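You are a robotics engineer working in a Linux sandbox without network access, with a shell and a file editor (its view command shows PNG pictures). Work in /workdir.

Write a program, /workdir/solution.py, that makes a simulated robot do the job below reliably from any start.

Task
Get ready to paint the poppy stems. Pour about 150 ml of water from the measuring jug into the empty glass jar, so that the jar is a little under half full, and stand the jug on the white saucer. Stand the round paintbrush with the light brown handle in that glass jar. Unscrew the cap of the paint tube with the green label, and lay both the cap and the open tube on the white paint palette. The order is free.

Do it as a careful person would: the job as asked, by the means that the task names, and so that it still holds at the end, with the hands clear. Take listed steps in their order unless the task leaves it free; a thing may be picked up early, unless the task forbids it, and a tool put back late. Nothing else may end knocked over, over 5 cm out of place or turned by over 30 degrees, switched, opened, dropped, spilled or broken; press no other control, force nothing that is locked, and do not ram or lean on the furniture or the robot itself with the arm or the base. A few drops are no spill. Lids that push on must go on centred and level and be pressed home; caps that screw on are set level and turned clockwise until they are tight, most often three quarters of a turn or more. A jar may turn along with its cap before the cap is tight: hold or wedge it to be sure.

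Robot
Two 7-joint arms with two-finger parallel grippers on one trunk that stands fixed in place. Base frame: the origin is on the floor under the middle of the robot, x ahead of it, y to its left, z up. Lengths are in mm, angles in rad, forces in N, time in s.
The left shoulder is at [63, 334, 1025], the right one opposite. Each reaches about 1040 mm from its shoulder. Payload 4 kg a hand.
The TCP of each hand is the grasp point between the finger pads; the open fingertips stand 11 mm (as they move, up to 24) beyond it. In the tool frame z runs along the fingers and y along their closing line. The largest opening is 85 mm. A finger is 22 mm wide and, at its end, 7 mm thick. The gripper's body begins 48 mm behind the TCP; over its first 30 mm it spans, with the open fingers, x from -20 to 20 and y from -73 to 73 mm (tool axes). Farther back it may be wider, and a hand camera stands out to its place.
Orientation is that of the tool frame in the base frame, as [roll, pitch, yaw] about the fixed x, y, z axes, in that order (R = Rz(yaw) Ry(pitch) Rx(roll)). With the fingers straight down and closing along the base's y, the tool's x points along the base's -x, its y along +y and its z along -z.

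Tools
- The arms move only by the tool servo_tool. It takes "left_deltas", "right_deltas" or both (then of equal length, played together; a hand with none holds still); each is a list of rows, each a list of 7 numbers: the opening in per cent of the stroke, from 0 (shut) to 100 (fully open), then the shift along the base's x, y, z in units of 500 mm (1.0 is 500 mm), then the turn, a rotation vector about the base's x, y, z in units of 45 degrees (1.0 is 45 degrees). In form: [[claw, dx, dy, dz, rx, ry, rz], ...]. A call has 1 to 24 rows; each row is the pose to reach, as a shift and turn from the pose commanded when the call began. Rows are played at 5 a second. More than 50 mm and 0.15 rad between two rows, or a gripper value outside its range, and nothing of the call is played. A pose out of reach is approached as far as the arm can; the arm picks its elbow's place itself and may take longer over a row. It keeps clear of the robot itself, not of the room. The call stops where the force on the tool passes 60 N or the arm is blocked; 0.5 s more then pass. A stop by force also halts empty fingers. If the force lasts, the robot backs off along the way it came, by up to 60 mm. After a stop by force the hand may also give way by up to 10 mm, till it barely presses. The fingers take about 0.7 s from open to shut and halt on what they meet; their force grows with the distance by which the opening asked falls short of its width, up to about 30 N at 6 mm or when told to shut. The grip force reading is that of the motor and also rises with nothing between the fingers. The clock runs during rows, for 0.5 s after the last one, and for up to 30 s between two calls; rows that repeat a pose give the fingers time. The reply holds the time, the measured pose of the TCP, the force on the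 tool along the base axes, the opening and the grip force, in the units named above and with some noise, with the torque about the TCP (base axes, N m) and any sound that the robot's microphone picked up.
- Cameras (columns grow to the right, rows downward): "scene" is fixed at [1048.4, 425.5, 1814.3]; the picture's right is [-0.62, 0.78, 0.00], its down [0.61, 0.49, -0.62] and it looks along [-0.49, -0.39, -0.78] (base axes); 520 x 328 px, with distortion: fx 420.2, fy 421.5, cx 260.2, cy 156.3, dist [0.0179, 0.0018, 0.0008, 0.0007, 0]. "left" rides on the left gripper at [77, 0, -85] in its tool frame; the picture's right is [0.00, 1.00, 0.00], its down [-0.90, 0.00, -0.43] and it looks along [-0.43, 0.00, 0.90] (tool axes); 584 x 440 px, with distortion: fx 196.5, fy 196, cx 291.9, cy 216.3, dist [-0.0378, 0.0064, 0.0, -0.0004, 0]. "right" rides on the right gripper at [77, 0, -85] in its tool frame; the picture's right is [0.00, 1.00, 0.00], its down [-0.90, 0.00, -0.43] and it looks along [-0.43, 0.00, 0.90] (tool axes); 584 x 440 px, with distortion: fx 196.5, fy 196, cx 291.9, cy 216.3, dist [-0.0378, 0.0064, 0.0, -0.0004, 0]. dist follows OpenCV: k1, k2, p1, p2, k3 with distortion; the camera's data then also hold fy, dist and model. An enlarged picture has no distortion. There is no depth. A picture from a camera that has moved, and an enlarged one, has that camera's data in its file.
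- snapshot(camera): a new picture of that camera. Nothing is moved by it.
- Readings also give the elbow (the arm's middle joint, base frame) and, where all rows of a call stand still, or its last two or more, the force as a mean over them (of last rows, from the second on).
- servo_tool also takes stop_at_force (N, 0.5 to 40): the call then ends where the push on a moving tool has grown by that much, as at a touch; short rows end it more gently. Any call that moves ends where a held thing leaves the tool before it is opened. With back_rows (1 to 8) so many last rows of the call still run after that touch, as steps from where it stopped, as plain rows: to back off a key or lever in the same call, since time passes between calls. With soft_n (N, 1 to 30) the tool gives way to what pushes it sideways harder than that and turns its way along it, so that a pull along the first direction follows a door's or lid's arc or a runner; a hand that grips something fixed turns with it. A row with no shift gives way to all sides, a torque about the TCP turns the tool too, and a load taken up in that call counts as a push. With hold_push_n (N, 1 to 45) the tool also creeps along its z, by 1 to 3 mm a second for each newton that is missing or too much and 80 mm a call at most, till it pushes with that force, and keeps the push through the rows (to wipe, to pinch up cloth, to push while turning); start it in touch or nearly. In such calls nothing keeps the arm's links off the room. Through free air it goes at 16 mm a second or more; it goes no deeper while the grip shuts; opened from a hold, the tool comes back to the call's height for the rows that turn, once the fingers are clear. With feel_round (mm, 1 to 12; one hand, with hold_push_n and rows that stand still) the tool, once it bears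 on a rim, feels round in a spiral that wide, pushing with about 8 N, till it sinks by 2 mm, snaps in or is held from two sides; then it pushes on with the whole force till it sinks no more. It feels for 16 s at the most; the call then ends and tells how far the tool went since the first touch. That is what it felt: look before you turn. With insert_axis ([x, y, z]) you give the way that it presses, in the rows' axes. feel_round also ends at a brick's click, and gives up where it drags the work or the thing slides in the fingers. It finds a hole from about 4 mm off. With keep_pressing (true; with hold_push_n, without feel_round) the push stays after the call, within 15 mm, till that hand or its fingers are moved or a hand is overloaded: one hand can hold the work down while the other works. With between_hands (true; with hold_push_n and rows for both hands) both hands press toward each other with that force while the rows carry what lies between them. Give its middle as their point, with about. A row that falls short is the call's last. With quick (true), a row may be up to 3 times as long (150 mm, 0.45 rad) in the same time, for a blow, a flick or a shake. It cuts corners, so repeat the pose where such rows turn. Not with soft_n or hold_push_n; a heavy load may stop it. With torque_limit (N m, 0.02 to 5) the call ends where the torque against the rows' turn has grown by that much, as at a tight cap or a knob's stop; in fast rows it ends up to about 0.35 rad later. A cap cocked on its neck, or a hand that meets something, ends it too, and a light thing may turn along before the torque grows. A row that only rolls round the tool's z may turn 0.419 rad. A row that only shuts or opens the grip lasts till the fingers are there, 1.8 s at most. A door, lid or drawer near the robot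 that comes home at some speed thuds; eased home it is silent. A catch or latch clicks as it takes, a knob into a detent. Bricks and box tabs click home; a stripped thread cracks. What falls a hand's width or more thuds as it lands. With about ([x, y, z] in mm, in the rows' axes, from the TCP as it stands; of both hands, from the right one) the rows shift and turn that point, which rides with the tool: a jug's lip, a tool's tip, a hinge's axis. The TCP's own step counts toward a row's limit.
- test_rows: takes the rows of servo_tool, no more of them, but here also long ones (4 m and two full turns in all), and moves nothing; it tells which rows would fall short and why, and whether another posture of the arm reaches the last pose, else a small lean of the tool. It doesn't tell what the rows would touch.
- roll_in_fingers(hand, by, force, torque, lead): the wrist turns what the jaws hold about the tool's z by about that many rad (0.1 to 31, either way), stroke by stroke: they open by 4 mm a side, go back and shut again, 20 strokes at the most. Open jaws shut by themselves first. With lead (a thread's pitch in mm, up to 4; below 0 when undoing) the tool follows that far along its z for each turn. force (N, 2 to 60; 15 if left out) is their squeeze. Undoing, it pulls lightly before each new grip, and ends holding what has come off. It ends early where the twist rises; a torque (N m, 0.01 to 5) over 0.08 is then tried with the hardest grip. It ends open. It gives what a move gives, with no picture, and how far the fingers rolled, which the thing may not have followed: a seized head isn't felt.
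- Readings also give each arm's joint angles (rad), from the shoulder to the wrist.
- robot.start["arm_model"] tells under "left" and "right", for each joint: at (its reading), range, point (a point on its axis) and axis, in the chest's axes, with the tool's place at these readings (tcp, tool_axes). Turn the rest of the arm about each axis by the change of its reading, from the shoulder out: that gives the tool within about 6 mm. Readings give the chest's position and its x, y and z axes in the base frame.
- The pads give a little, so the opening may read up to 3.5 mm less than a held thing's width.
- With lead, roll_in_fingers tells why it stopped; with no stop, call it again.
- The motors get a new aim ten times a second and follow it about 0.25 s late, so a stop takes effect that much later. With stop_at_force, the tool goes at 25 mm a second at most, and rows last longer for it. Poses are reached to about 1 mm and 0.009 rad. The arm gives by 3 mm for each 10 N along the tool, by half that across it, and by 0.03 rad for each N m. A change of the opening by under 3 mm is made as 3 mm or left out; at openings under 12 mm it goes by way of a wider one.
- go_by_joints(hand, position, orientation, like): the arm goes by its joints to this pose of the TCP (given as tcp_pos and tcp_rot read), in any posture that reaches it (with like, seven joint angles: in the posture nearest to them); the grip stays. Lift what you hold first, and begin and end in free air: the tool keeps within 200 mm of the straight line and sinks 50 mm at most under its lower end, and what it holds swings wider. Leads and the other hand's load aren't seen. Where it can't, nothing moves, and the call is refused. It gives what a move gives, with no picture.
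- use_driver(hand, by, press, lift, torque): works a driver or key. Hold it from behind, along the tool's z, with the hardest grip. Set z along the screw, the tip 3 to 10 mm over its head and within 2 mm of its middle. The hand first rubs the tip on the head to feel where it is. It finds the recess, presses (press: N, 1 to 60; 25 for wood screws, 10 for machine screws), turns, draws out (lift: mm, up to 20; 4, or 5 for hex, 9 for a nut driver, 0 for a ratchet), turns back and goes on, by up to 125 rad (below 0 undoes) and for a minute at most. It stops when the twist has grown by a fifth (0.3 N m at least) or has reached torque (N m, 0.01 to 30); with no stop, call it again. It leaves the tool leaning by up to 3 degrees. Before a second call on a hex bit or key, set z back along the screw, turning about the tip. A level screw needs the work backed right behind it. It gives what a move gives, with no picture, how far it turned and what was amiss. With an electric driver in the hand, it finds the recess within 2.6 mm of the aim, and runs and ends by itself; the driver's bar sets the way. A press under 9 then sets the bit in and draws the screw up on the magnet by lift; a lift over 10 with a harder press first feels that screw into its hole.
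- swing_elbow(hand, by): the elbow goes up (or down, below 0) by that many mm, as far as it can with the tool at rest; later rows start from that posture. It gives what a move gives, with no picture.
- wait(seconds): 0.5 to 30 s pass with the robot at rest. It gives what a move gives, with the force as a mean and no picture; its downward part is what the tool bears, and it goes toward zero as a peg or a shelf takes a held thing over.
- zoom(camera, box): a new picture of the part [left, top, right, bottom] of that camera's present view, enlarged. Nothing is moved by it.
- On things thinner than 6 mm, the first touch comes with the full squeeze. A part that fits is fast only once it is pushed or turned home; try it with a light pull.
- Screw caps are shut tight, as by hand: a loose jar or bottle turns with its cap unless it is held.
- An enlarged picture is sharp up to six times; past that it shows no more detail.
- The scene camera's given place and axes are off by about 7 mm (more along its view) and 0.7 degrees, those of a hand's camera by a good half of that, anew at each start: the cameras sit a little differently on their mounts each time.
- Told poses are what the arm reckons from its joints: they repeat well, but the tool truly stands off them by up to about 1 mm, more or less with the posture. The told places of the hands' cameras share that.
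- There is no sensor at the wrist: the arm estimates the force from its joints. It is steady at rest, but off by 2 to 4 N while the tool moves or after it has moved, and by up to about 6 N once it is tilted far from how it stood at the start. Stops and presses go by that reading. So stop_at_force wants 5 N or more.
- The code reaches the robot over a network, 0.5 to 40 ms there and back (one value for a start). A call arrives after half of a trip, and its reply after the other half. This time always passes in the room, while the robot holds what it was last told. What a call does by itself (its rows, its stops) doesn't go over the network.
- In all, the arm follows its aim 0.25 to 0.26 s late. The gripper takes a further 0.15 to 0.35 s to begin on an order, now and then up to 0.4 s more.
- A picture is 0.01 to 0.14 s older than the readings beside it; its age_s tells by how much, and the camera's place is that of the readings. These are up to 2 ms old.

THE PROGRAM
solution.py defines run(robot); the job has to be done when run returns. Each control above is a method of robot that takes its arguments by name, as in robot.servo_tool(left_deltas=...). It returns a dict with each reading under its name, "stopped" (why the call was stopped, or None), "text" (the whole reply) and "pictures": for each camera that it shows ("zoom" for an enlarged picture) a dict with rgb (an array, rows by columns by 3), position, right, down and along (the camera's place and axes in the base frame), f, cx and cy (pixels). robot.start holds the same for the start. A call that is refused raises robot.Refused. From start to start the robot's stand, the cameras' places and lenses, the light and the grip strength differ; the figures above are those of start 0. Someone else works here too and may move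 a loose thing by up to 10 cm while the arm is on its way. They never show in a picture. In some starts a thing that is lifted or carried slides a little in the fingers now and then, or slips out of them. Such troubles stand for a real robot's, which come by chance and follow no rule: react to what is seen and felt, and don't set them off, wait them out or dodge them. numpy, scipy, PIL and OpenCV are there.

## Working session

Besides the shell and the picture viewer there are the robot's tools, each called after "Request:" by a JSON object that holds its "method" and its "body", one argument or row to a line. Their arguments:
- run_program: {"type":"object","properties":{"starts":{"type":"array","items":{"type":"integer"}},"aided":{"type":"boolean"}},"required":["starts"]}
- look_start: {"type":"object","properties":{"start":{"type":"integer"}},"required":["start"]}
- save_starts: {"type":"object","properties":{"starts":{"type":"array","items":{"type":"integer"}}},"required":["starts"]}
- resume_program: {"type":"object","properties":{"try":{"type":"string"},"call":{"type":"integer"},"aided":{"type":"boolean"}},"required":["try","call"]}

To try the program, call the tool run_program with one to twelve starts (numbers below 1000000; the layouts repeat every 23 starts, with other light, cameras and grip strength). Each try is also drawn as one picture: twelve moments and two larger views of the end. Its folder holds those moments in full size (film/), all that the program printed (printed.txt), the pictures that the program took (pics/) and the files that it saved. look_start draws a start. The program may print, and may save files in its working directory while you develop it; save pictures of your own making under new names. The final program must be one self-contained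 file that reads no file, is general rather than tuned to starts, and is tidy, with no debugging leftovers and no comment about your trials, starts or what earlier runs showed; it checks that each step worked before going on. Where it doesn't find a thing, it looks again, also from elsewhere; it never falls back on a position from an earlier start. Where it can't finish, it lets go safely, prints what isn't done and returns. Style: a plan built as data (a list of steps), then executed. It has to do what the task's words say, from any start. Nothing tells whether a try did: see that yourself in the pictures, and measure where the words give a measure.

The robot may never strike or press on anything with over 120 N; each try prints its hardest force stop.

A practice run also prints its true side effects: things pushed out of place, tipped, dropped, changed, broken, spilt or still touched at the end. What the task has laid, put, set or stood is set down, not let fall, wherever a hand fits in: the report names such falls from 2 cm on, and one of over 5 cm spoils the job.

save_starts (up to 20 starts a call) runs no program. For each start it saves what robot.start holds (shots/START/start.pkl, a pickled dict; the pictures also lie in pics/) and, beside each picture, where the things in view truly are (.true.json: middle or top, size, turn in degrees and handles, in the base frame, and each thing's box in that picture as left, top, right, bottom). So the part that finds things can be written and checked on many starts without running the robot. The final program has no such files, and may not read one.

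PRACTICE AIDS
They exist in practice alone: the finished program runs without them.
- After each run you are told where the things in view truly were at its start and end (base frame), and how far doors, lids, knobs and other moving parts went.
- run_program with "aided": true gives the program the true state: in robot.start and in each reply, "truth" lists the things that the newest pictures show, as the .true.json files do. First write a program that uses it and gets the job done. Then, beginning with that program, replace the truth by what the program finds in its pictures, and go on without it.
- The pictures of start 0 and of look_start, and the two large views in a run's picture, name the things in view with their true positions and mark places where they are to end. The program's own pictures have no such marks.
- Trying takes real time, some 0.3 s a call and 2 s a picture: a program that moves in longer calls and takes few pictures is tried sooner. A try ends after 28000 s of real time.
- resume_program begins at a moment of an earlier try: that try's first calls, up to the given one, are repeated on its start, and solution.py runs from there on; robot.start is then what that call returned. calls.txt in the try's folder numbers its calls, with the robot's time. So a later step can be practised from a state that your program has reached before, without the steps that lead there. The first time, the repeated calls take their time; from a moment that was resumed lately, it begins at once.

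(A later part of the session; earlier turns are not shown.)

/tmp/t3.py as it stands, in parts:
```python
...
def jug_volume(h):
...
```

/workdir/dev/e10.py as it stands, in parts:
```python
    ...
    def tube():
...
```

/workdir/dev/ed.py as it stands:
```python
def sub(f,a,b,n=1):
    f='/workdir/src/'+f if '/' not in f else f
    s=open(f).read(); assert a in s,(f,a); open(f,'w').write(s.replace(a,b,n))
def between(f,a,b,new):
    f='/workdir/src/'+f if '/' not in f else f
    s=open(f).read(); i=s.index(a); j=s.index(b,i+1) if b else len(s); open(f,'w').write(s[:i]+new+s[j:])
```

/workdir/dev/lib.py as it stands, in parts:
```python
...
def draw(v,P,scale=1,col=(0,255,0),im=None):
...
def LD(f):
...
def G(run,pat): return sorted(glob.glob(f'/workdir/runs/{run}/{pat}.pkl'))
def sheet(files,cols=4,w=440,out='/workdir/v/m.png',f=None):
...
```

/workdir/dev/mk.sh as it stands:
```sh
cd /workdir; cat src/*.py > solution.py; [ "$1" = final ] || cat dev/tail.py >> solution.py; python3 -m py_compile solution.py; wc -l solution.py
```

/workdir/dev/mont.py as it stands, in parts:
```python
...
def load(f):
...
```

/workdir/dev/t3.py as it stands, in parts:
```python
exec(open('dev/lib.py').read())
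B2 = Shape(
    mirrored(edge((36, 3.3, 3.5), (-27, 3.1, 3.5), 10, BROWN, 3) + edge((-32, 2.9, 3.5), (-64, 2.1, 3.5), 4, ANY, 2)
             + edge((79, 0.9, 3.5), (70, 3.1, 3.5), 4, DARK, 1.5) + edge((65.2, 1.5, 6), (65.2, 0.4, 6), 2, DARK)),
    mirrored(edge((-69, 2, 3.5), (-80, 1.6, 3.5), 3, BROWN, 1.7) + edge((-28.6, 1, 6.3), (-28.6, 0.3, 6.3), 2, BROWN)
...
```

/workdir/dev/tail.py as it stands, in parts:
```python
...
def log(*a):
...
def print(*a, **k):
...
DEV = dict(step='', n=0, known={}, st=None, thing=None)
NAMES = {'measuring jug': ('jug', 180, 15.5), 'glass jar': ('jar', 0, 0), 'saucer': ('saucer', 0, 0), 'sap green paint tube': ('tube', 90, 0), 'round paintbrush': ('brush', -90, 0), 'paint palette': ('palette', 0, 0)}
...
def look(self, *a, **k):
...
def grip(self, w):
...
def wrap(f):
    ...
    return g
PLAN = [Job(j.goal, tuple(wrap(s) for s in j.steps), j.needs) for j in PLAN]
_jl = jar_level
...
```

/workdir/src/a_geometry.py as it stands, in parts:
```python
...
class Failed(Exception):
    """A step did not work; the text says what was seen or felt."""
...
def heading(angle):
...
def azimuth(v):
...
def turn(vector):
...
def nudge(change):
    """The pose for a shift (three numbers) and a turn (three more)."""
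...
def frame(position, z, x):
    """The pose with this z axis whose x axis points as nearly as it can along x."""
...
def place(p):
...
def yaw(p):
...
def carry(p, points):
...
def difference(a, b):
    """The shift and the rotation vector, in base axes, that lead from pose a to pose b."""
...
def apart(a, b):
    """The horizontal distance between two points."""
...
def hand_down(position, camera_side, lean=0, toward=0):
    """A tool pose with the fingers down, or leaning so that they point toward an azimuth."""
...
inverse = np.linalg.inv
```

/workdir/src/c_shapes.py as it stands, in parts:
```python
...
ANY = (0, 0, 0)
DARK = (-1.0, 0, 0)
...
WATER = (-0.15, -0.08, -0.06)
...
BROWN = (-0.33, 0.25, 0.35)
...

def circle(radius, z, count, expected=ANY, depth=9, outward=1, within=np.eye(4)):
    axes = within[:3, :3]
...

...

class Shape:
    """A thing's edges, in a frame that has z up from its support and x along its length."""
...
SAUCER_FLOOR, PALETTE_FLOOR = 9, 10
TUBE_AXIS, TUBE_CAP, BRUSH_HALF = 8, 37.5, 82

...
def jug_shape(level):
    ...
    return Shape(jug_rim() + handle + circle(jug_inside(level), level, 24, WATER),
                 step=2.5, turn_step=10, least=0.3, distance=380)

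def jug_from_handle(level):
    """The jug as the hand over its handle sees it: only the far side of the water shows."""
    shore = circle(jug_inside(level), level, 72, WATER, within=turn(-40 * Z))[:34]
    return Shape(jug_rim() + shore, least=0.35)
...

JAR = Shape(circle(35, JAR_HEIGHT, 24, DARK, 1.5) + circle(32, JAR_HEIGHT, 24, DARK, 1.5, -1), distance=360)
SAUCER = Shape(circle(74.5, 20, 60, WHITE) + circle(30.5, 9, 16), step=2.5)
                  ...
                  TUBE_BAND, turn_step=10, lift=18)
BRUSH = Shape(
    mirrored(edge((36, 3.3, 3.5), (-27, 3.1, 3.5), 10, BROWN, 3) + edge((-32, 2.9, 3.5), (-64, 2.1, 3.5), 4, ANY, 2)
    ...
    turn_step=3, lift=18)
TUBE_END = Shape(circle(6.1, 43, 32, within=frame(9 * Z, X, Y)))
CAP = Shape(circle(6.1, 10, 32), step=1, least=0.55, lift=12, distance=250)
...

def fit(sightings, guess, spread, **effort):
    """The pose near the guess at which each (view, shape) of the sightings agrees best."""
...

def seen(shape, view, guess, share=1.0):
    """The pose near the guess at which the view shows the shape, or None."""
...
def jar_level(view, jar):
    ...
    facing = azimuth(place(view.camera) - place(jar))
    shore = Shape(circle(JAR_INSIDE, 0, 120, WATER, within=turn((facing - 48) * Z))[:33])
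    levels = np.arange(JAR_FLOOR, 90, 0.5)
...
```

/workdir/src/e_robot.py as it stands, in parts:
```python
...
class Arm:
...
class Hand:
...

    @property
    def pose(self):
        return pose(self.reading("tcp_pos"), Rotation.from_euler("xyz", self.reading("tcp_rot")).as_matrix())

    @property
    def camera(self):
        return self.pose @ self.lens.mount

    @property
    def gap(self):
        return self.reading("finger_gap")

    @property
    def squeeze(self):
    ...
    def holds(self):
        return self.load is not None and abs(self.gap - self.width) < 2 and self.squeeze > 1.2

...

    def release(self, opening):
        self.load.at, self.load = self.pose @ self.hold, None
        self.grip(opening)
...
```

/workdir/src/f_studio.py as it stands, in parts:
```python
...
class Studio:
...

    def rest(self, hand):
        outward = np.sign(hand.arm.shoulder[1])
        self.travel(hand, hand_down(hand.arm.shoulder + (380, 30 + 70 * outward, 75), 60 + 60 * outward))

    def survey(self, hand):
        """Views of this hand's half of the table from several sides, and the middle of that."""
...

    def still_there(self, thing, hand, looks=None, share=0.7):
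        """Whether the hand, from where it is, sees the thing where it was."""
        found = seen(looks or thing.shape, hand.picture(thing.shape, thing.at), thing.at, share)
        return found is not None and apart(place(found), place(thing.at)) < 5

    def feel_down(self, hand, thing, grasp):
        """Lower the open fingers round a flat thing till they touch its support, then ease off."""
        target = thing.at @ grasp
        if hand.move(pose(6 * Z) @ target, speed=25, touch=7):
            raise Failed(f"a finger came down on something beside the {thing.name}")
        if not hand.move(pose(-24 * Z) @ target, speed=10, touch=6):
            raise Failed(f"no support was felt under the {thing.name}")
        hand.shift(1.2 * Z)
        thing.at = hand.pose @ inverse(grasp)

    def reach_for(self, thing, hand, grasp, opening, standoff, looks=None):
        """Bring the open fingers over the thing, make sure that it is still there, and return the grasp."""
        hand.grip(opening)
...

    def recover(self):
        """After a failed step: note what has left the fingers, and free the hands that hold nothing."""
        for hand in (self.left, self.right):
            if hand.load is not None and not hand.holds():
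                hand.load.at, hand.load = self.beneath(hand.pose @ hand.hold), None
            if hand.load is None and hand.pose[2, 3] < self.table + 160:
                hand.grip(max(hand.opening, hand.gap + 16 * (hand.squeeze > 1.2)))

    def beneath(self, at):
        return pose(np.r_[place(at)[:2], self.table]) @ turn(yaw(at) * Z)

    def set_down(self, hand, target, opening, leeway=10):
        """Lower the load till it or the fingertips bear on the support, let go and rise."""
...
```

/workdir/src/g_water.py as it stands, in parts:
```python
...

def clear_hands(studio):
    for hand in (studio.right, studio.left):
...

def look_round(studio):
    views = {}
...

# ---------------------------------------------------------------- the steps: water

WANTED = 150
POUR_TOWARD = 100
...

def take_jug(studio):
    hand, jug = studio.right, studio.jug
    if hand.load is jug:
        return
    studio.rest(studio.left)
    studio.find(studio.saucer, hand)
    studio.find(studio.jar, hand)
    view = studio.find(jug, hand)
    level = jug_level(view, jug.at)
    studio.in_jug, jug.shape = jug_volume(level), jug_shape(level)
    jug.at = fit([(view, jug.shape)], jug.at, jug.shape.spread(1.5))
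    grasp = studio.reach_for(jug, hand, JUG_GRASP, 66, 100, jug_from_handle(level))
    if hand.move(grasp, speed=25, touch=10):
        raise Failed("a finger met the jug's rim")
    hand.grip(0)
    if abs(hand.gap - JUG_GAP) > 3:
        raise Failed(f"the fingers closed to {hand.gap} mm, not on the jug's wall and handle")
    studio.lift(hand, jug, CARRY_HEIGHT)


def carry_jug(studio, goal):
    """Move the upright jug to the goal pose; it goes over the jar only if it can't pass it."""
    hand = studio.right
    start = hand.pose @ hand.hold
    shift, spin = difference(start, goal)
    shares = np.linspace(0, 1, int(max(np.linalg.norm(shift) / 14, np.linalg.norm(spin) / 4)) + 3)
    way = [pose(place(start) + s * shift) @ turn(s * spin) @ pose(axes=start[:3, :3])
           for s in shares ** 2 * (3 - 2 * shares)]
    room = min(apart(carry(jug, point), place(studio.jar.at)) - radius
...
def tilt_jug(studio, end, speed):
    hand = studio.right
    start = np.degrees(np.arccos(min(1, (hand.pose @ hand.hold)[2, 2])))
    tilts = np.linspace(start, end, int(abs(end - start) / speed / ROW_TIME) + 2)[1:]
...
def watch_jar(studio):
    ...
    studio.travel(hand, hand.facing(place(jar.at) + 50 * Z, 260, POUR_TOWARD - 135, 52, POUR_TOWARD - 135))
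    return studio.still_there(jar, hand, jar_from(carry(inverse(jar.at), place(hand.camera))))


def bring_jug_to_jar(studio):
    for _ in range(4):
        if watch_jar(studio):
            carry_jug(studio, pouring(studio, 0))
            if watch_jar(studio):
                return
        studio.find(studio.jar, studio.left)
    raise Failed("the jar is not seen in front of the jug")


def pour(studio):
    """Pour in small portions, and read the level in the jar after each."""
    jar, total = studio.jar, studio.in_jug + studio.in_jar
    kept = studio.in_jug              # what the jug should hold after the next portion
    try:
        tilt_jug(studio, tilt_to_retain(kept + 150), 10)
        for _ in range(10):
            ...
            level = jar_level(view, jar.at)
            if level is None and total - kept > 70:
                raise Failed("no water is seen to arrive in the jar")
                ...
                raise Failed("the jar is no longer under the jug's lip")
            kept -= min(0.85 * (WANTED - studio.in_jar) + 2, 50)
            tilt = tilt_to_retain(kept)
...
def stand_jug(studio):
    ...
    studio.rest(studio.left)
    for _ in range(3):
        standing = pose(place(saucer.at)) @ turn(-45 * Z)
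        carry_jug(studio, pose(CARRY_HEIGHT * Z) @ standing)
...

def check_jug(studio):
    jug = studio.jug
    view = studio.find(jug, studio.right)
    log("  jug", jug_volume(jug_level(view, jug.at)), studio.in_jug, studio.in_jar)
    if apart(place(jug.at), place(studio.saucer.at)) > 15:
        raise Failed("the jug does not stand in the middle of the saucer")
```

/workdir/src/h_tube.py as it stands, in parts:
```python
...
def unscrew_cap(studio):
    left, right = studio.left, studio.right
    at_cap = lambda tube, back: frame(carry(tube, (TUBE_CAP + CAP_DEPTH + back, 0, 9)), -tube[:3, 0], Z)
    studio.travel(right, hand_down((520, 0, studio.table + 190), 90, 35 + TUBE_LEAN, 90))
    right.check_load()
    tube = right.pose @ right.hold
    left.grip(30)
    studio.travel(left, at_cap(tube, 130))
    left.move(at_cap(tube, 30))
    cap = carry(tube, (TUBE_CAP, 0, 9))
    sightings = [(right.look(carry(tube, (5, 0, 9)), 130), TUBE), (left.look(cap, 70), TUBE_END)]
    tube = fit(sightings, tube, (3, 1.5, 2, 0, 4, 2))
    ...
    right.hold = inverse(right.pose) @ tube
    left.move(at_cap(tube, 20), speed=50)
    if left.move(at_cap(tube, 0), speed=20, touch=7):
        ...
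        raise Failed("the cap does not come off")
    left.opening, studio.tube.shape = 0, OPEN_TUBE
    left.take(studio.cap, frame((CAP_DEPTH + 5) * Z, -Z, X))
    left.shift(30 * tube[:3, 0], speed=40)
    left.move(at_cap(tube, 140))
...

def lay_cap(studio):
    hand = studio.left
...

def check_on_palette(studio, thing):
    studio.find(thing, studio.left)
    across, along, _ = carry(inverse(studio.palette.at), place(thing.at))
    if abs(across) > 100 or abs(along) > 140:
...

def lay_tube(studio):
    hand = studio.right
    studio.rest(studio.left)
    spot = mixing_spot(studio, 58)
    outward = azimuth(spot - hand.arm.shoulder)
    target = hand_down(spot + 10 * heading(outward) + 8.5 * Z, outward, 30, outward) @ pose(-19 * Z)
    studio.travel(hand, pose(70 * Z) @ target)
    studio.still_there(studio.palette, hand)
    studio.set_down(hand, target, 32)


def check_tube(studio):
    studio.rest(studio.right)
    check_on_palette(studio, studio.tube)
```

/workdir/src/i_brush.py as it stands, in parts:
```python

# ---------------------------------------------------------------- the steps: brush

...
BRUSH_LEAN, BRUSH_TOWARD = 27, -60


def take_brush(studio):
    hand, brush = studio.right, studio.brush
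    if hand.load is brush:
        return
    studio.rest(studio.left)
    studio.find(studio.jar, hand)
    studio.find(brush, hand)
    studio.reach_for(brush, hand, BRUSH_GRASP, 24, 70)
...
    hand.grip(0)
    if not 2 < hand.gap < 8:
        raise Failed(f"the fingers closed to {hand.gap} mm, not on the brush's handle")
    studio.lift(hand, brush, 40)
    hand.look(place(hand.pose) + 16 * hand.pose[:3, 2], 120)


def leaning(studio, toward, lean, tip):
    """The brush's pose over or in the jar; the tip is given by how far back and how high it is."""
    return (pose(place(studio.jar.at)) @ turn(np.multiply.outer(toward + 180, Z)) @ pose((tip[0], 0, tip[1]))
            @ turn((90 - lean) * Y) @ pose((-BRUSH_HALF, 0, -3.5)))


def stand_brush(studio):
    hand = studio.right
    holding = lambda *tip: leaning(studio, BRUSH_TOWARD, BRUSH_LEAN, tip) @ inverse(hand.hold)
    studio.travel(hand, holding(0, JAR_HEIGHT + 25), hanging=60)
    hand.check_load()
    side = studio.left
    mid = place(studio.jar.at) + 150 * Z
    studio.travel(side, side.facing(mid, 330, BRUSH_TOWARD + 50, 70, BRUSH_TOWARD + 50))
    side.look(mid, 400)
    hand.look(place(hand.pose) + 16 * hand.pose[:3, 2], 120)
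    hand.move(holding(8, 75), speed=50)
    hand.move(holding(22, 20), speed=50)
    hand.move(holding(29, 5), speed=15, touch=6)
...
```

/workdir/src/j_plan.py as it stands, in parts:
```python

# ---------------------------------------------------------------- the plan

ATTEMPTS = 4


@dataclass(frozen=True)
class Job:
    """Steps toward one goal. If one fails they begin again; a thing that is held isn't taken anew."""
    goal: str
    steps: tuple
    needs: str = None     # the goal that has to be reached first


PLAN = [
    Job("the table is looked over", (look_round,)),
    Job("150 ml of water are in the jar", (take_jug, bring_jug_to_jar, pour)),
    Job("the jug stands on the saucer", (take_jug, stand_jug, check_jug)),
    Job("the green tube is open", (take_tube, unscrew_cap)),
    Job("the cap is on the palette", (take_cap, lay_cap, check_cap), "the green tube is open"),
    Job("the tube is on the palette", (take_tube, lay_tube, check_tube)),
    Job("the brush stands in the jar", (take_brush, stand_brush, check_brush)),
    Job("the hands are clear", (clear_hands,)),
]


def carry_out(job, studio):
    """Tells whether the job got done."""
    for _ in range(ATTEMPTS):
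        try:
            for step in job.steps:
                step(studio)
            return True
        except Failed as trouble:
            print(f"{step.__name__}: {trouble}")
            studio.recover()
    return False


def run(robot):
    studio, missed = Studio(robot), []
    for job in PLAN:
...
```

```bash
cd /workdir && sed -i 's/65\.2/64.6/g; s/-66\.8/-66.1/g; s/-28\.6/-28.3/g; s/(79, 0.9/(78.4, 0.9/; s/(70, 3.1/(69.4, 3.1/' dev/t3.py && python3 dev/t3.py && cat > dev/t4.py <<'EOF'
exec(open('dev/lib.py').read())
fs=[G(d.split('/')[-1],'*take_jug*')[2] for d in sorted(glob.glob('runs/03[34]_*'))]
def f(v):
    j=v.at['jug']; j=seen(jug_shape(46),v,j)
    try: l=jug_level(v,j)
    except Failed: l=0
    print(v.name,round(l,1),round(jug_volume(l)))
    return draw(v,carry(j,jug_shape(l).points))
sheet(fs[6:12]+G('034_start29','*check_jug*')+G('034_start24','*check_jug*'),f=f)
EOF
python3 dev/t4.py
```

```text
0 [-0.32  0.04 -1.05  0.7 ] [0.81 1.08 0.5  0.01] [-1.6 -1.3 -1.2 -0.2 -1.7 -0.7 -1.3 -1.7 -0.8 -0.6 -1.1 -0.8 -1.9 -0.6 -0.3 -0.9]
1 [1.4  0.16 0.62 0.67] [0.74 0.71 0.63 0.01] [-0.   0.   0.8  0.3  1.1  0.2  1.1 -0.7  0.2  0.1  0.9  1.4  0.4  1.1  1.3  1.7]
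2 [0.22 0.09 2.11 0.  ] [0.79 0.9  0.66 0.  ] [1.9 1.3 2.1 1.9 2.6 2.1 1.4 1.1 1.5 2.1 2.4 3.1 1.3 3.2 2.8 3. ]
012_take_jug_r 49.4 357
012_take_jug_r 49.8 360
012_take_jug_r 48.5 350
012_take_jug_r 48.9 353
012_take_jug_r 48.6 350
012_take_jug_r 49.0 354Traceback (most recent call last):
  File "/workdir/dev/t4.py", line 9, in <module>
    sheet(fs[6:12]+G('034_start29','*check_jug*')+G('034_start24','*check_jug*'),f=f)
    ~~~~~^^^^^^^^^^^^^^^^^^^^^^^^^^^^^^^^^^^^^^^^^^^^^^^^^^^^^^^^^^^^^^^^^^^^^^^^^^^^
  File "<string>", line 36, in sheet
  File "/workdir/dev/t4.py", line 5, in f
    try: l=jug_level(v,j)
           ~~~~~~~~~^^^^^
  File "/workdir/src/c_shapes.py", line 250, in jug_level
    tried = jug @ pose([(x, y, z) for z in np.arange(-5, 120, 1.5) for x in (-2, 0, 2) for y in (-2, 0, 2)])
            ~~~~^~~~~~~~~~~~~~~~~~~~~~~~~~~~~~~~~~~~~~~~~~~~~~~~~~~~~~~~~~~~~~~~~~~~~~~~~~~~~~~~~~~~~~~~~~~~
ValueError: matmul: Input operand 0 does not have enough dimensions (has 0, gufunc core with signature (n?,k),(k,m?)->(n?,m?) requires 1)
```

View /workdir/v/m.png

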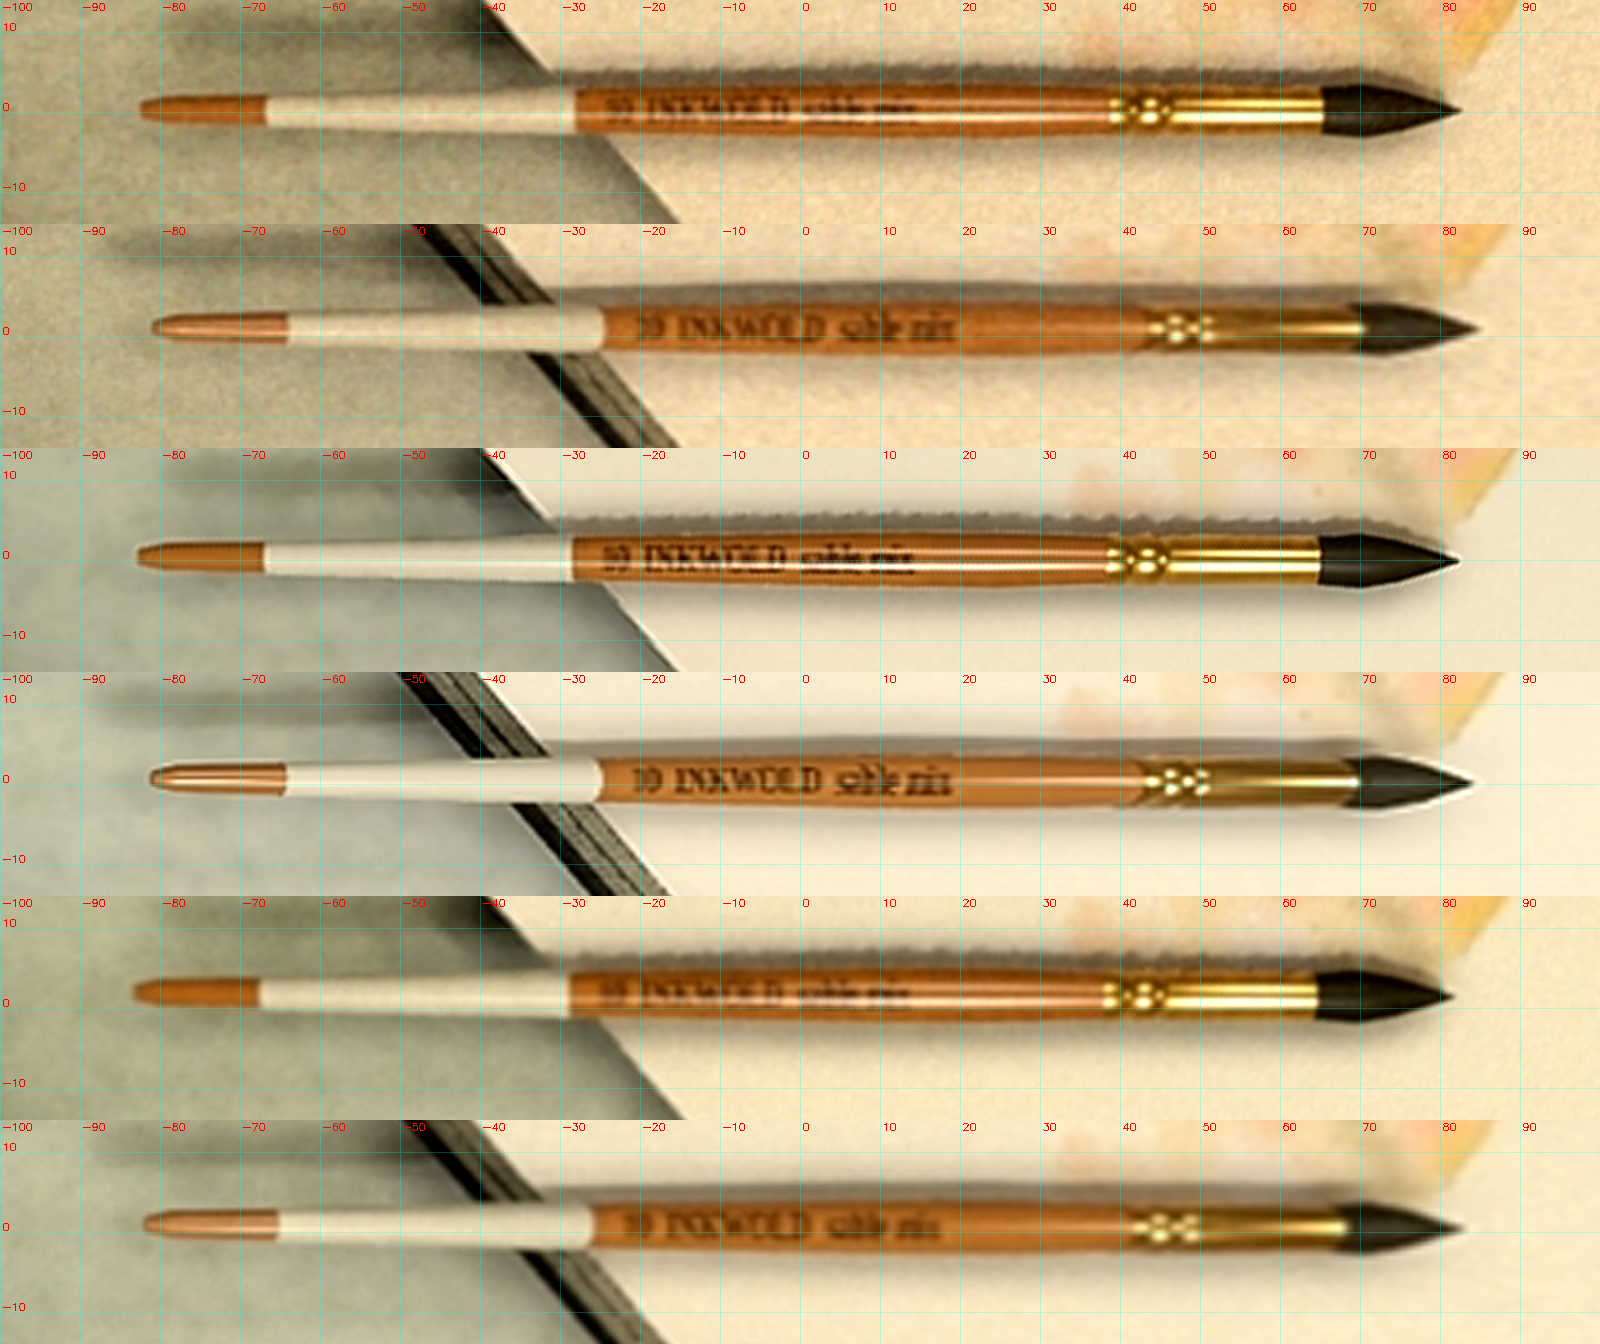

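```bash
cd /workdir && python3 - <<'EOF'
exec(open('/workdir/dev/ed.py').read())
s=open('dev/t3.py').read(); b=s[s.index('B2 = Shape('):s.index('E={')].replace('B2 =','BRUSH =')
between('c_shapes.py','BRUSH = Shape(','TUBE_END',b)
between('f_studio.py','    def feel_down','    def reach_for','''    def feel_down(self, hand, thing, grasp):
        """Lower the open fingers round a flat thing, and ease off if they touch its support."""
        target = thing.at @ grasp
        if hand.move(pose(7 * Z) @ target, speed=25, touch=7):
            raise Failed(f"a finger came down on something beside the {thing.name}")
        if hand.move(pose(-10 * Z) @ target, speed=10, touch=6):
            hand.shift(1.2 * Z)
            thing.at = hand.pose @ inverse(grasp)
        else:
            hand.move(target)

''')
EOF
python3 -c "
exec(open('dev/lib.py').read())
sheet(G('034_start24','01[5-9]*')+G('034_start24','02[01]*')+G('034_start29','015*'))"
```

```text
(no output)
```

View /workdir/v/m.png

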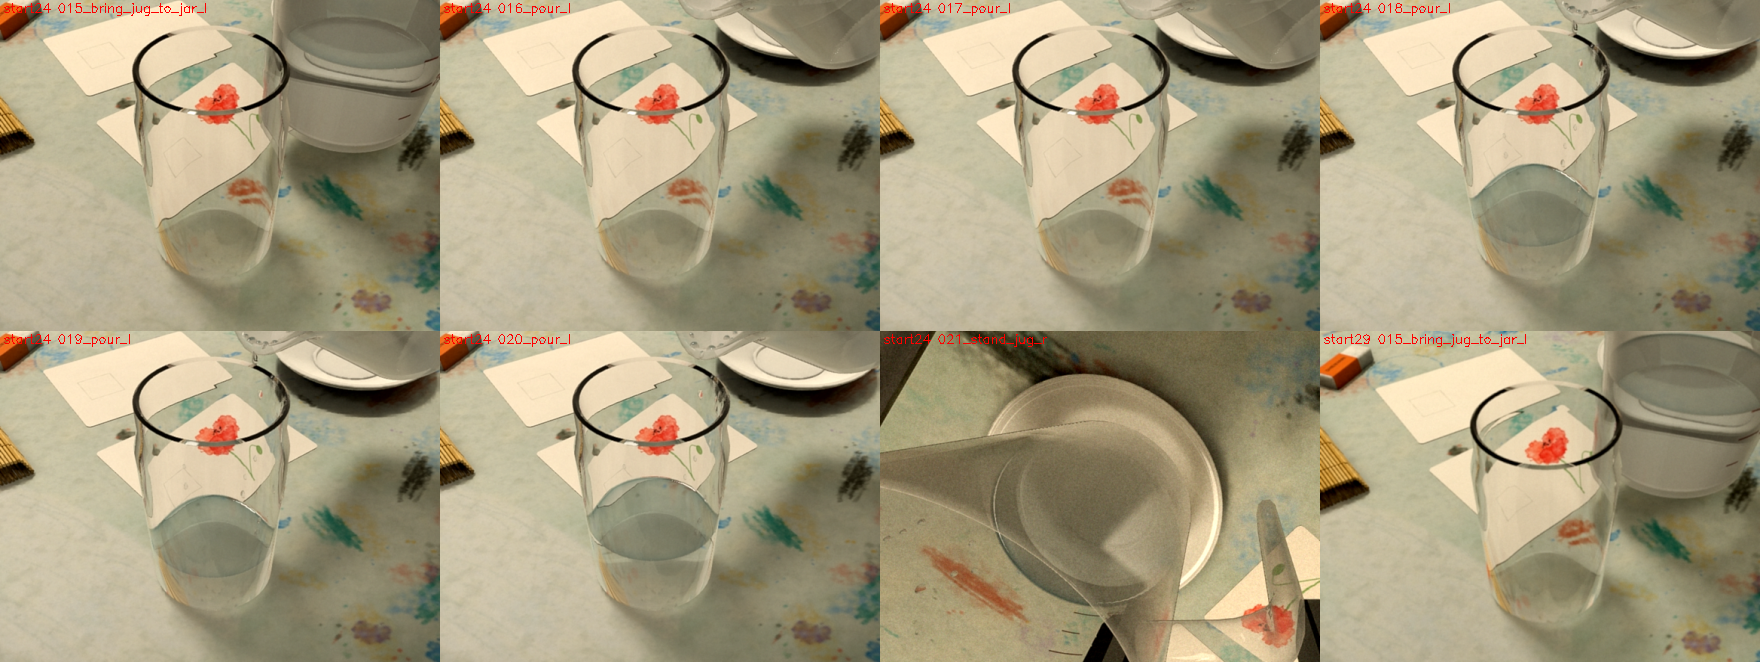

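```bash
cd /workdir && cat > dev/t5.py <<'EOF'
exec(open('dev/lib.py').read())
for d in sorted(glob.glob('runs/03[34]_*')):
    r=d.split('/')[-1]; out=[]
    for pat,n,h in (('*bring*','measuring jug','right'),('*stand_jug*','measuring jug','right'),('*unscrew*','sap green paint tube','right'),('*lay_tube*','sap green paint tube','right'),('*lay_cap*','tube cap','left'),('*stand_brush*','round paintbrush','right')):
        fs=G(r,pat)
        if not fs: continue
        p=pickle.load(open(fs[0 if 'cap' not in pat else -1],'rb')); t=p['known'][n]; P,H,g=p['hands'][h]
        out.append(f"{pat.strip('*')[:7]} {carry(inverse(P),t['centre']).round().astype(int)} t{t['tilt']}")
    print(r[9:],' '.join(out))
EOF
python3 dev/t5.py | sed 's/  */ /g'
```

```text
14 bring [ -1 -63 52] t0 stand_j [ 0 -61 53] t0 unscrew [-16 -1 18] t52 lay_tub [-17 -1 16] t79 lay_cap [ 0 0 19] t2 stand_b [-55 0 19] t27
15 bring [ -1 -61 53] t3 stand_j [ -1 -60 58] t4 unscrew [-16 0 18] t51 lay_tub [-17 1 16] t81 lay_cap [ 2 1 14] t2
16 bring [ 0 -62 52] t0 stand_j [ 0 -63 52] t0 unscrew [-16 0 18] t52 lay_tub [-16 0 17] t81 lay_cap [ 1 0 18] t2
17 bring [ 0 -62 54] t0 stand_j [ 0 -60 58] t4 unscrew [-15 0 18] t51 lay_tub [-15 -1 17] t82 lay_cap [ 0 -1 19] t0
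18 bring [ 0 -61 52] t0 stand_j [ 0 -62 52] t0 unscrew [-17 0 18] t52 lay_tub [-16 1 17] t80 lay_cap [ 0 0 17] t0
19 bring [ 0 -62 54] t0 stand_j [ 0 -60 58] t4 unscrew [-16 0 18] t52 lay_tub [-15 -1 16] t81 lay_cap [-1 0 19] t2
20 bring [ 0 -62 52] t1 stand_j [ 1 -62 51] t1 unscrew [-17 -1 17] t52 lay_tub [-18 1 16] t82 lay_cap [ 0 0 20] t3 stand_b [-56 0 6] t27
21 bring [ 0 -62 50] t0 stand_j [ 0 -62 50] t0 unscrew [-15 0 19] t52 lay_tub [-16 0 17] t82 lay_cap [ 1 0 18] t3 stand_b [-58 0 6] t26
22 bring [ 0 -63 53] t0 stand_j [ 0 -61 56] t2 unscrew [-14 0 17] t52 lay_tub [-14 -1 13] t80 lay_cap [ 2 0 15] t1 stand_b [-56 0 19] t27
23 bring [ 0 -62 53] t1 stand_j [ 1 -61 52] t1 unscrew [-17 -1 18] t51 lay_tub [-17 0 17] t79 lay_cap [ 0 1 19] t2 stand_b [-58 0 5] t27
24 bring [ 0 -62 53] t0 stand_j [ 2 -61 60] t3 unscrew [-16 0 18] t52 lay_tub [-16 0 16] t79 lay_cap [ 0 0 15] t0 stand_b [-58 0 6] t27
25 bring [ 2 -61 54] t4 stand_j [ 2 -61 55] t4 unscrew [-15 1 18] t52 lay_tub [-17 1 17] t82 lay_cap [ 1 0 19] t2 stand_b [-57 0 6] t27
26 bring [ 0 -61 53] t1 stand_j [ 0 -62 53] t1 unscrew [-17 1 19] t52 lay_tub [-17 2 18] t80 lay_cap [ 1 0 18] t1 stand_b [-55 0 20] t27
27 bring [ -1 -63 53] t0 stand_j [ 0 -62 52] t0 unscrew [-17 -1 18] t51 lay_tub [-18 0 16] t81 lay_cap [ 1 0 16] t2 stand_b [-57 0 5] t27
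28 bring [ 0 -61 53] t0 stand_j [ 0 -62 53] t1 unscrew [-16 0 18] t51 lay_tub [-16 0 17] t82 lay_cap [ 1 0 14] t2 stand_b [-57 0 6] t27
29 bring [ -1 -62 52] t0 stand_j [ 1 -62 53] t0 unscrew [-16 0 18] t52 lay_tub [-16 0 17] t83 lay_cap [ 1 1 17] t1 stand_b [-59 0 6] t27
```

```bash
cd /workdir && cat > dev/t6.py <<'EOF'
exec(open('dev/lib.py').read())
st=pickle.load(open('shots/0/start.pkl','rb')); arm=Arm(st,'right'); now=np.array(st['right_joint angles'])
class S: pass
for jar in [(640,-160),(590,-210),(690,-100),(540,-260)]:
    s=S(); s.jar=S(); s.jar.at=pose([*jar,751]); row=[]
    for t in (-60,0,20,35,55,75):
        c=[]
        for tip in ((0,130),(29,5)):
            p=arm.postures(leaning(s,t,27,tip)@BRUSH_GRASP,now); c.append(round(p[0][0],1) if p else None)
        row.append((t,*map(float,[x or -1 for x in c])))
    print(jar,row)
s.jar.at=pose([640,-160,751])
for t in (-60,35,55): print(t,[(round(c,1),j) for c,j in arm.postures(leaning(s,t,27,(29,5))@BRUSH_GRASP,now)[:2]])
# water score in jug top view
import re
for d in sorted(glob.glob('runs/03[34]_*')):
    v=LD(G(d.split('/')[-1],'*take_jug*')[2]); j=seen(jug_shape(46),v,v.at['jug']); l=jug_level(v,j)
    disc=Shape(circle(jug_inside(l),l,72,WATER)); g=fit([(v,disc)],j,disc.spread(1,1)); print(round(disc.score(v,g),2),end=' ')
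EOF
python3 dev/t6.py
```

```text
(640, -160) [(-60, 1.3, 1.5), (0, 0.8, 1.1), (20, 0.9, 1.2), (35, 1.1, 1.2), (55, 0.8, 1.0), (75, 0.7, 0.7)]
(590, -210) [(-60, 1.4, 1.6), (0, 1.0, 1.9), (20, 1.2, 2.1), (35, 1.2, 1.7), (55, 0.8, 1.2), (75, 0.7, 0.7)]
(690, -100) [(-60, 1.3, 1.4), (0, 0.8, 0.9), (20, 0.8, 0.9), (35, 1.1, 1.0), (55, 0.8, 1.0), (75, 0.7, 0.7)]
(540, -260) [(-60, 1.5, 1.5), (0, 1.8, -1.0), (20, 1.9, 25.2), (35, 1.5, 2.4), (55, 0.8, 1.7), (75, 0.7, 0.9)]
-60 [(np.float64(1.5), array([ 1.09,  1.16,  0.8 ,  1.27,  0.43,  1.07, -1.93])), (np.float64(1.5), array([ 0.73,  1.04,  0.03,  1.25,  1.07,  1.38, -2.29]))]
35 [(np.float64(1.2), array([-0.16,  0.78, -0.3 ,  2.12,  0.55, -0.76,  0.05])), (np.float64(1.2), array([ 0.14,  0.75,  0.12,  2.13,  0.69, -0.93, -0.26]))]
55 [(np.float64(1.0), array([ 0.21,  0.84,  0.45,  1.92, -1.92,  1.23,  2.57])), (np.float64(1.0), array([ 0.01,  0.81,  0.16,  1.91, -1.86,  1.04,  2.64]))]
0.73 0.73 0.73 0.72 0.73 0.73 0.73 0.74 0.73 0.73 0.71 0.73 0.73 0.73 0.72 0.73 
```

```bash
cd /workdir && python3 - <<'EOF'
exec(open('/workdir/dev/ed.py').read())
# ---- shapes
between('c_shapes.py','def circle(','class Shape','''def circle(radius, z, count, expected=ANY, depth=9, outward=1):
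    return [(radius * h + z * Z, h * outward, np.cross(Z, h), expected, depth)
            for h in heading(np.linspace(0, 360, count, endpoint=False))]


def moved(samples, by):
    axes = by[:3, :3]
    return [(carry(by, point), axes @ outward, axes @ along, *rest) for point, outward, along, *rest in samples]


def mirrored(samples):
    return samples + moved(samples, np.diag([1, -1, 1, 1]))


''')
sub('c_shapes.py','circle(jug_inside(level), level, 72, WATER, within=turn(-40 * Z))[:34]','moved(circle(jug_inside(level), level, 72, WATER)[:34], turn(-40 * Z))')
sub('c_shapes.py','circle(JAR_INSIDE, 0, 120, WATER, within=turn((facing - 48) * Z))[:33]','moved(circle(JAR_INSIDE, 0, 120, WATER)[:33], turn((facing - 48) * Z))')
sub('c_shapes.py','circle(6.1, 43, 32, within=frame(9 * Z, X, Y)))','moved(circle(6.1, 43, 32), frame(9 * Z, X, Y)))')
between('c_shapes.py','BRUSH = Shape(','TUBE_END','BRUSH = brush_from(Z)\n')
sub('c_shapes.py','JAR = Shape(','''def brush_from(side):
    """The round brush as it is seen from this side."""
    outline = (edge((36, 3.3, 0), (-27, 3.1, 0), 10, BROWN, 3) + edge((-32, 2.9, 0), (-64, 2.1, 0), 4, ANY, 2)
               + edge((78.4, 0.9, 0), (69.4, 3.1, 0), 4, DARK, 1.5) + edge((64.6, 1.5, 2.5), (64.6, 0.4, 2.5), 2, DARK))
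    marks = (edge((-69, 2, 0), (-80, 1.6, 0), 3, BROWN, 1.7) + edge((-28.3, 1, 2.8), (-28.3, 0.3, 2.8), 2, BROWN)
             + edge((-66.1, 0.2, 2), (-66.1, 0.6, 2), 2, BROWN))
    roll = pose(BRUSH_AXIS * Z) @ turn((azimuth(side[1:]) - 90) * X)
    return Shape(moved(mirrored(outline), roll), moved(mirrored(marks), roll), turn_step=3, lift=18)


JUG_RIM = Shape(jug_rim())
JAR = Shape(''')
sub('c_shapes.py','TUBE_AXIS, TUBE_CAP, BRUSH_HALF = 8, 37.5, 82','TUBE_AXIS, TUBE_CAP = 8, 37.5\nBRUSH_AXIS, BRUSH_HALF = 3.5, 82')
sub('c_shapes.py','least=0.3, distance=380','least=0.3, lift=10, distance=380')
between('c_shapes.py','def fit(','def seen(','''def fit(sightings, guess, spread, about=None, **effort):
    """The pose near the guess at which each (view, shape) agrees best; the spread is in the frame "about"."""
    about = guess if about is None else about
    changed = lambda changes: about @ nudge(changes) @ (inverse(about) @ guess)

    def objective(changes, reach):
        poses = changed(changes)
        return sum(shape.agreements(view, poses, reach).mean(1) for view, shape in sightings)
    return changed(maximise(objective, spread, **effort))


''')
# ---- hand
sub('e_robot.py','abs(self.gap - self.width) < 2 and self.squeeze > 1.2','self.gap > self.width / 2 and self.squeeze > 0.9')
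sub('e_robot.py','''    def release(self''','''    @property
    def held(self):
        return self.pose @ self.hold

    def follow(self, *sightings):
        """See how the load sits between the pads, where it may have slid or turned."""
        self.check_load()
        found = fit(sightings, self.held, (3.5, 1.2, 3.5, 1.5, 3.5, 1.5), self.pose @ pose(12 * Z))
        if any(shape.score(view, found) < shape.least / 2 for view, shape in sightings):
            raise Failed(f"the {self.load.name} is not seen in the fingers")
        self.hold = inverse(self.pose) @ found

    def release(self''')
sub('e_robot.py','self.load.at, self.load = self.pose @ self.hold, None','self.load.at, self.load = self.held, None')
# ---- studio
sub('f_studio.py','''    def rest(self, hand):
        outward = np.sign(hand.arm.shoulder[1])
        self.travel(''','''    def rest(self, hand):
        """Take the hand out of the other's way; one that holds the jug is never swung."""
        outward = np.sign(hand.arm.shoulder[1])
        if hand.load is not self.jug:
            self.travel(''')
sub('f_studio.py','looks=None, share=0.7):','looks=None, share=0.7, within=5):')
sub('f_studio.py','place(thing.at)) < 5','place(thing.at)) < within')
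between('f_studio.py','    def recover','    def set_down','''    def recover(self):
        """After a failed step: note what has left the fingers, and open those that are down and hold nothing."""
        for hand in (self.left, self.right):
            thing = hand.load
            if thing is not None and not hand.holds():
                below = np.r_[place(hand.held)[:2], self.table + thing.shape.lift / 2]
                thing.at, hand.load = pose(below) @ turn(yaw(hand.held) * Z), None
            if hand.load is None and hand.pose[2, 3] < self.table + HEADROOM:
                hand.grip(max(hand.opening, hand.gap + 16 * (hand.squeeze > 0.9)))

''')
s=open('src/g_water.py').read()
s=s.replace('hand.pose @ hand.hold)[2, 2]','hand.held)[2, 2]').replace('(hand.held)[2, 2]','hand.held[2, 2]').replace('start = hand.pose @ hand.hold','start = hand.held')
open('src/g_water.py','w').write(s)
between('g_water.py','def clear_hands','def look_round','')
sub('g_water.py','''

# ---------------------------------------------------------------- the steps: water''','''

def find_saucer(studio):
    studio.find(studio.saucer, studio.right)


# ---------------------------------------------------------------- the steps: water''')
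between('g_water.py','def take_jug','def carry_jug','''def take_jug(studio):
    hand, jug = studio.right, studio.jug
    if hand.load is jug:
        return
    put_back(studio, hand)
    studio.rest(studio.left)
    studio.find(studio.jar, hand)
    view = studio.find(jug, hand)
    if studio.in_jug is None:
        studio.in_jug = jug_volume(jug_level(view, jug.at))
    level = level_in_jug(studio.in_jug)
    jug.shape = jug_shape(level)
    jug.at = fit([(view, jug.shape)], jug.at, jug.shape.spread(1.5))
    grasp = studio.reach_for(jug, hand, JUG_GRASP, 66, 100, jug_from_handle(level))
    if hand.move(grasp, speed=25, touch=10):
        raise Failed("a finger met the jug's rim")
    hand.grip(0)
    if abs(hand.gap - JUG_GAP) > 3:
        raise Failed(f"the fingers closed to {hand.gap} mm, not on the jug's wall and handle")
    studio.lift(hand, jug, CARRY_HEIGHT)
    follow_jug(hand)


def follow_jug(hand):
    hand.follow((hand.look(carry(hand.held, JUG_HEIGHT * Z), 330), JUG_RIM))


''')
sub('g_water.py','''    return studio.still_there(jar, hand, jar_from(carry(inverse(jar.at), place(hand.camera))))
''','''    return sees_jar(studio, hand)


def sees_jar(studio, hand):
    return studio.still_there(studio.jar, hand, jar_from(carry(inverse(studio.jar.at), place(hand.camera))), within=7)
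''')
between('g_water.py','def bring_jug_to_jar','def pour(','''def bring_jug_to_jar(studio):
    if not watch_jar(studio):
        studio.find(studio.jar, studio.left)
    carry_jug(studio, pouring(studio, 0))
    if not watch_jar(studio):
        raise Failed("the jar is not seen in front of the jug")


''')
sub('g_water.py','''    kept = studio.in_jug              # what the jug should hold after the next portion
''','''    kept = studio.in_jug + 40         # what the jug should hold after a portion; its fill is known only roughly
''')
sub('g_water.py','kept + 150','kept + 110')
sub('g_water.py','total - kept > 70','total - kept > 90')
sub('g_water.py','''            kept -= min(''','''            follow_jug(studio.right)
            kept -= min(''')
sub('g_water.py','''    for _ in range(3):
        standing''','''    follow_jug(hand)
    for _ in range(3):
        standing''')
between('g_water.py','def check_jug',None,'''def check_jug(studio):
    studio.find(studio.jug, studio.right)
    if apart(place(studio.jug.at), place(studio.saucer.at)) > 15:
        raise Failed("the jug does not stand in the middle of the saucer")
''')
# ---- tube
sub('h_tube.py','''        return
    studio.rest(studio.left)
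    studio.find(tube''','''        return
    put_back(studio, hand)
    studio.rest(studio.left)
    studio.find(tube''')
between('h_tube.py','    right.check_load()','    left.move(at_cap(tube, 20)','''    right.check_load()
    left.grip(30)
    studio.travel(left, at_cap(130))
    left.move(at_cap(30))
    right.follow((right.look(carry(right.held, (5, 0, 9)), 130), TUBE),
                 (left.look(carry(right.held, (TUBE_CAP, 0, 9)), 70), TUBE_END))
''')
sub('h_tube.py','''    at_cap = lambda tube, back: frame(carry(tube, (TUBE_CAP + CAP_DEPTH + back, 0, 9)), -tube[:3, 0], Z)
''','''    at_cap = lambda back: frame(carry(right.held, (TUBE_CAP + CAP_DEPTH + back, 0, 9)), -right.held[:3, 0], Z)
''')
s=open('src/h_tube.py').read().replace('at_cap(tube, ','at_cap(').replace('30 * tube[:3, 0]','30 * right.held[:3, 0]'); open('src/h_tube.py','w').write(s)
sub('h_tube.py','left.opening, studio.tube.shape = 0, OPEN_TUBE','left.opening, studio.tube.shape, studio.cap.at = 0, OPEN_TUBE, studio.tube.at')
between('h_tube.py','def lay_cap','def check_on','''def lay_on_palette(studio, hand, target, opening):
    studio.travel(hand, pose(110 * Z) @ target)
    if not studio.still_there(studio.palette, hand, share=0.6, within=12):
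        raise Failed("the palette is no longer where it was")
    studio.set_down(hand, target, opening)


def lay_cap(studio):
    studio.find(studio.palette, studio.left)
    lay_on_palette(studio, studio.left, hand_down(mixing_spot(studio, -35) + (CAP_DEPTH + 5) * Z, 0), 26)


''')
between('h_tube.py','def lay_tube','def check_tube','''def lay_tube(studio):
    hand = studio.right
    if apart(place(hand.pose), place(studio.palette.at)) < 250:
        studio.rest(hand)
    studio.find(studio.palette, studio.left)
    studio.rest(studio.left)
    spot = mixing_spot(studio, 58)
    outward = azimuth(spot - hand.arm.shoulder)
    target = hand_down(spot + 10 * heading(outward) + 8.5 * Z, outward, 30, outward) @ pose(-19 * Z)
    lay_on_palette(studio, hand, target, 32)


''')
sub('h_tube.py','''    studio.find(thing, studio.left)
''','''    studio.find(studio.palette, studio.left)
    studio.find(thing, studio.left)
''')
open('/workdir/src/i_brush.py','w').write('''

# ---------------------------------------------------------------- the steps: brush

BRUSH_GRASP = hand_down((-58, 0, FINGERTIPS), 180)
BRUSH_LEAN, BRUSH_TOWARD = 27, 60


def take_brush(studio):
    hand, brush = studio.right, studio.brush
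    if hand.load is brush:
        return
    put_back(studio, hand)
    studio.rest(studio.left)
    studio.find(brush, hand)
    studio.reach_for(brush, hand, BRUSH_GRASP, 24, 70)
    studio.feel_down(hand, brush, BRUSH_GRASP)
    hand.grip(0)
    if not 2 < hand.gap < 8:
        raise Failed(f"the fingers closed to {hand.gap} mm, not on the brush's handle")
    studio.lift(hand, brush, 40)


def leaning(studio, toward, lean, tip):
    """The brush's pose over or in the jar; the tip is given by how far back and how high it is."""
    return (pose(place(studio.jar.at)) @ turn(np.multiply.outer(toward + 180, Z)) @ pose((tip[0], 0, tip[1]))
            @ turn((90 - lean) * Y) @ pose((-BRUSH_HALF, 0, -BRUSH_AXIS)))


def stand_brush(studio):
    hand, eye = studio.right, studio.left
    holding = lambda *tip: leaning(studio, BRUSH_TOWARD, BRUSH_LEAN, tip) @ inverse(hand.hold)
    studio.rest(eye)
    studio.find(studio.jar, hand)
    studio.travel(hand, holding(0, JAR_HEIGHT + 25), hanging=60)
    studio.travel(eye, eye.facing(place(studio.jar.at) + 150 * Z, 330, BRUSH_TOWARD - 95, 70, BRUSH_TOWARD - 95))
    hand.follow((eye.look(place(hand.held), 260), brush_from(carry(inverse(hand.held), place(eye.camera)))))
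    hand.move(holding(0, JAR_HEIGHT + 10), speed=50)
    if not sees_jar(studio, eye):
        raise Failed("the jar is not seen under the brush")
    hand.move(holding(8, 75), speed=50)
    hand.move(holding(22, 20), speed=50)
    hand.move(holding(28, 5), speed=15, touch=6)
    hand.release(26)
    hand.shift(-70 * hand.pose[:3, 2], speed=70)


def check_brush(studio):
    hand = studio.right
    studio.rest(studio.left)
    studio.find(studio.jar, hand)
    view = hand.look(place(studio.jar.at) + JAR_HEIGHT * Z, 200)
    tried = leaning(studio, np.arange(0, 360, 2), 32, (31, 5))
    found = fit([(view, BRUSH)], tried[BRUSH.agreements(view, tried, 2.5).mean(1).argmax()], (2, 3, 2, 0, 2, 3))
    log("  brush", BRUSH.score(view, found), place(found))
    if BRUSH.score(view, found) < 0.3:
        raise Failed("the brush is not seen in the jar")


# ---------------------------------------------------------------- the steps: letting go

def put_back(studio, hand):
    """Set what the hand still holds down where it was taken from."""
    thing = hand.load
    if thing is None:
        return
    target = thing.at @ inverse(hand.hold)
    if thing is studio.jug:
        carry_jug(studio, pose(CARRY_HEIGHT * Z) @ thing.at)
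    else:
        studio.travel(hand, pose(40 * Z) @ target)
    hand.move(pose(-3 * Z) @ target, speed=15, touch=7)
    hand.release(hand.gap + 16)
    hand.shift(75 * Z, speed=80)


def clear_hands(studio):
    for hand in (studio.right, studio.left):
        put_back(studio, hand)
        studio.rest(hand)
''')
open('/workdir/src/j_plan.py','w').write('''

# ---------------------------------------------------------------- the plan

ATTEMPTS = 4


@dataclass(frozen=True)
class Job:
    """Steps toward one goal. If one fails they begin again; what is still held isn't taken anew."""
    goal: str
    steps: tuple
    check: tuple = ()     # looks that show the goal to hold; they are repeated at the end
    needs: tuple = ()     # the goals that have to be reached first


LOOKED, OPENED = "the table is looked over", "the green tube is open"
PLAN = [
    Job(LOOKED, (look_round,)),
    Job("the saucer is found", (find_saucer,), needs=(LOOKED,)),
    Job("150 ml of water are in the jar", (take_jug, bring_jug_to_jar, pour), needs=(LOOKED,)),
    Job("the jug stands on the saucer", (take_jug, stand_jug), (check_jug,), (LOOKED, "the saucer is found")),
    Job(OPENED, (take_tube, unscrew_cap), needs=(LOOKED,)),
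    Job("the cap is on the palette", (take_cap, lay_cap), (check_cap,), (OPENED,)),
    Job("the open tube is on the palette", (take_tube, lay_tube), (check_tube,), (OPENED,)),
    Job("the brush stands in the jar", (take_brush, stand_brush), (check_brush,), (LOOKED,)),
]
CLOSING = Job("the hands are clear", (clear_hands,))


def attempt(steps, studio):
    """Run the steps, and tell whether all of them worked."""
    try:
        for step in steps:
            step(studio)
        return True
    except Failed as trouble:
        print(f"{step.__name__}: {trouble}")
    try:
        studio.recover()
    except Failed as trouble:
        print(f"recover: {trouble}")
    return False


def carry_out(job, studio):
    return any(attempt(job.steps + job.check, studio) for _ in range(ATTEMPTS))


def run(robot):
    studio, missed = Studio(robot), []
    for job in PLAN:
        if set(job.needs) & set(missed) or not carry_out(job, studio):
            missed.append(job.goal)
    for job in PLAN[:-1]:
        if job.goal not in missed and not attempt(job.check, studio) and not carry_out(job, studio):
            missed.append(job.goal)
    if not carry_out(CLOSING, studio):
        missed.append(CLOSING.goal)
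    print("Not done: " + "; ".join(missed) if missed else "All done.")
''')
sub('/workdir/dev/tail.py',"PLAN = [Job(j.goal, tuple(wrap(s) for s in j.steps), j.needs) for j in PLAN]","PLAN = [Job(j.goal, tuple(map(wrap, j.steps)), tuple(map(wrap, j.check)), j.needs) for j in PLAN]")
open('dev/tail.py','a').write('''
_follow = Hand.follow
def follow(self, *s):
    old = self.held; found = fit(s, old, (3.5, 1.2, 3.5, 1.5, 3.5, 1.5), self.pose @ pose(12 * Z)); e = ''
    for n, (a, dy, off) in NAMES.items():
        if getattr(DEV['st'], a) is self.load and n in DEV['known']:
            mid = dict(jug=(-15.5, 0, 72.3), tube=(0, 0, 7.3), brush=(0, 0, 3.5)).get(a, (0, 0, 5))
            e = f"err {(carry(found, mid) - DEV['known'][n]['centre']).round(1)} was {(carry(old, mid) - DEV['known'][n]['centre']).round(1)}"
    log('  follow', s[0][0].name, np.array([sh.score(v, found) for v, sh in s]), 'turn', difference(old, found)[1].round(1), e)
    return _follow(self, *s)
Hand.follow = follow
''')
EOF
bash dev/mk.sh
```

```text
1361 solution.py
```

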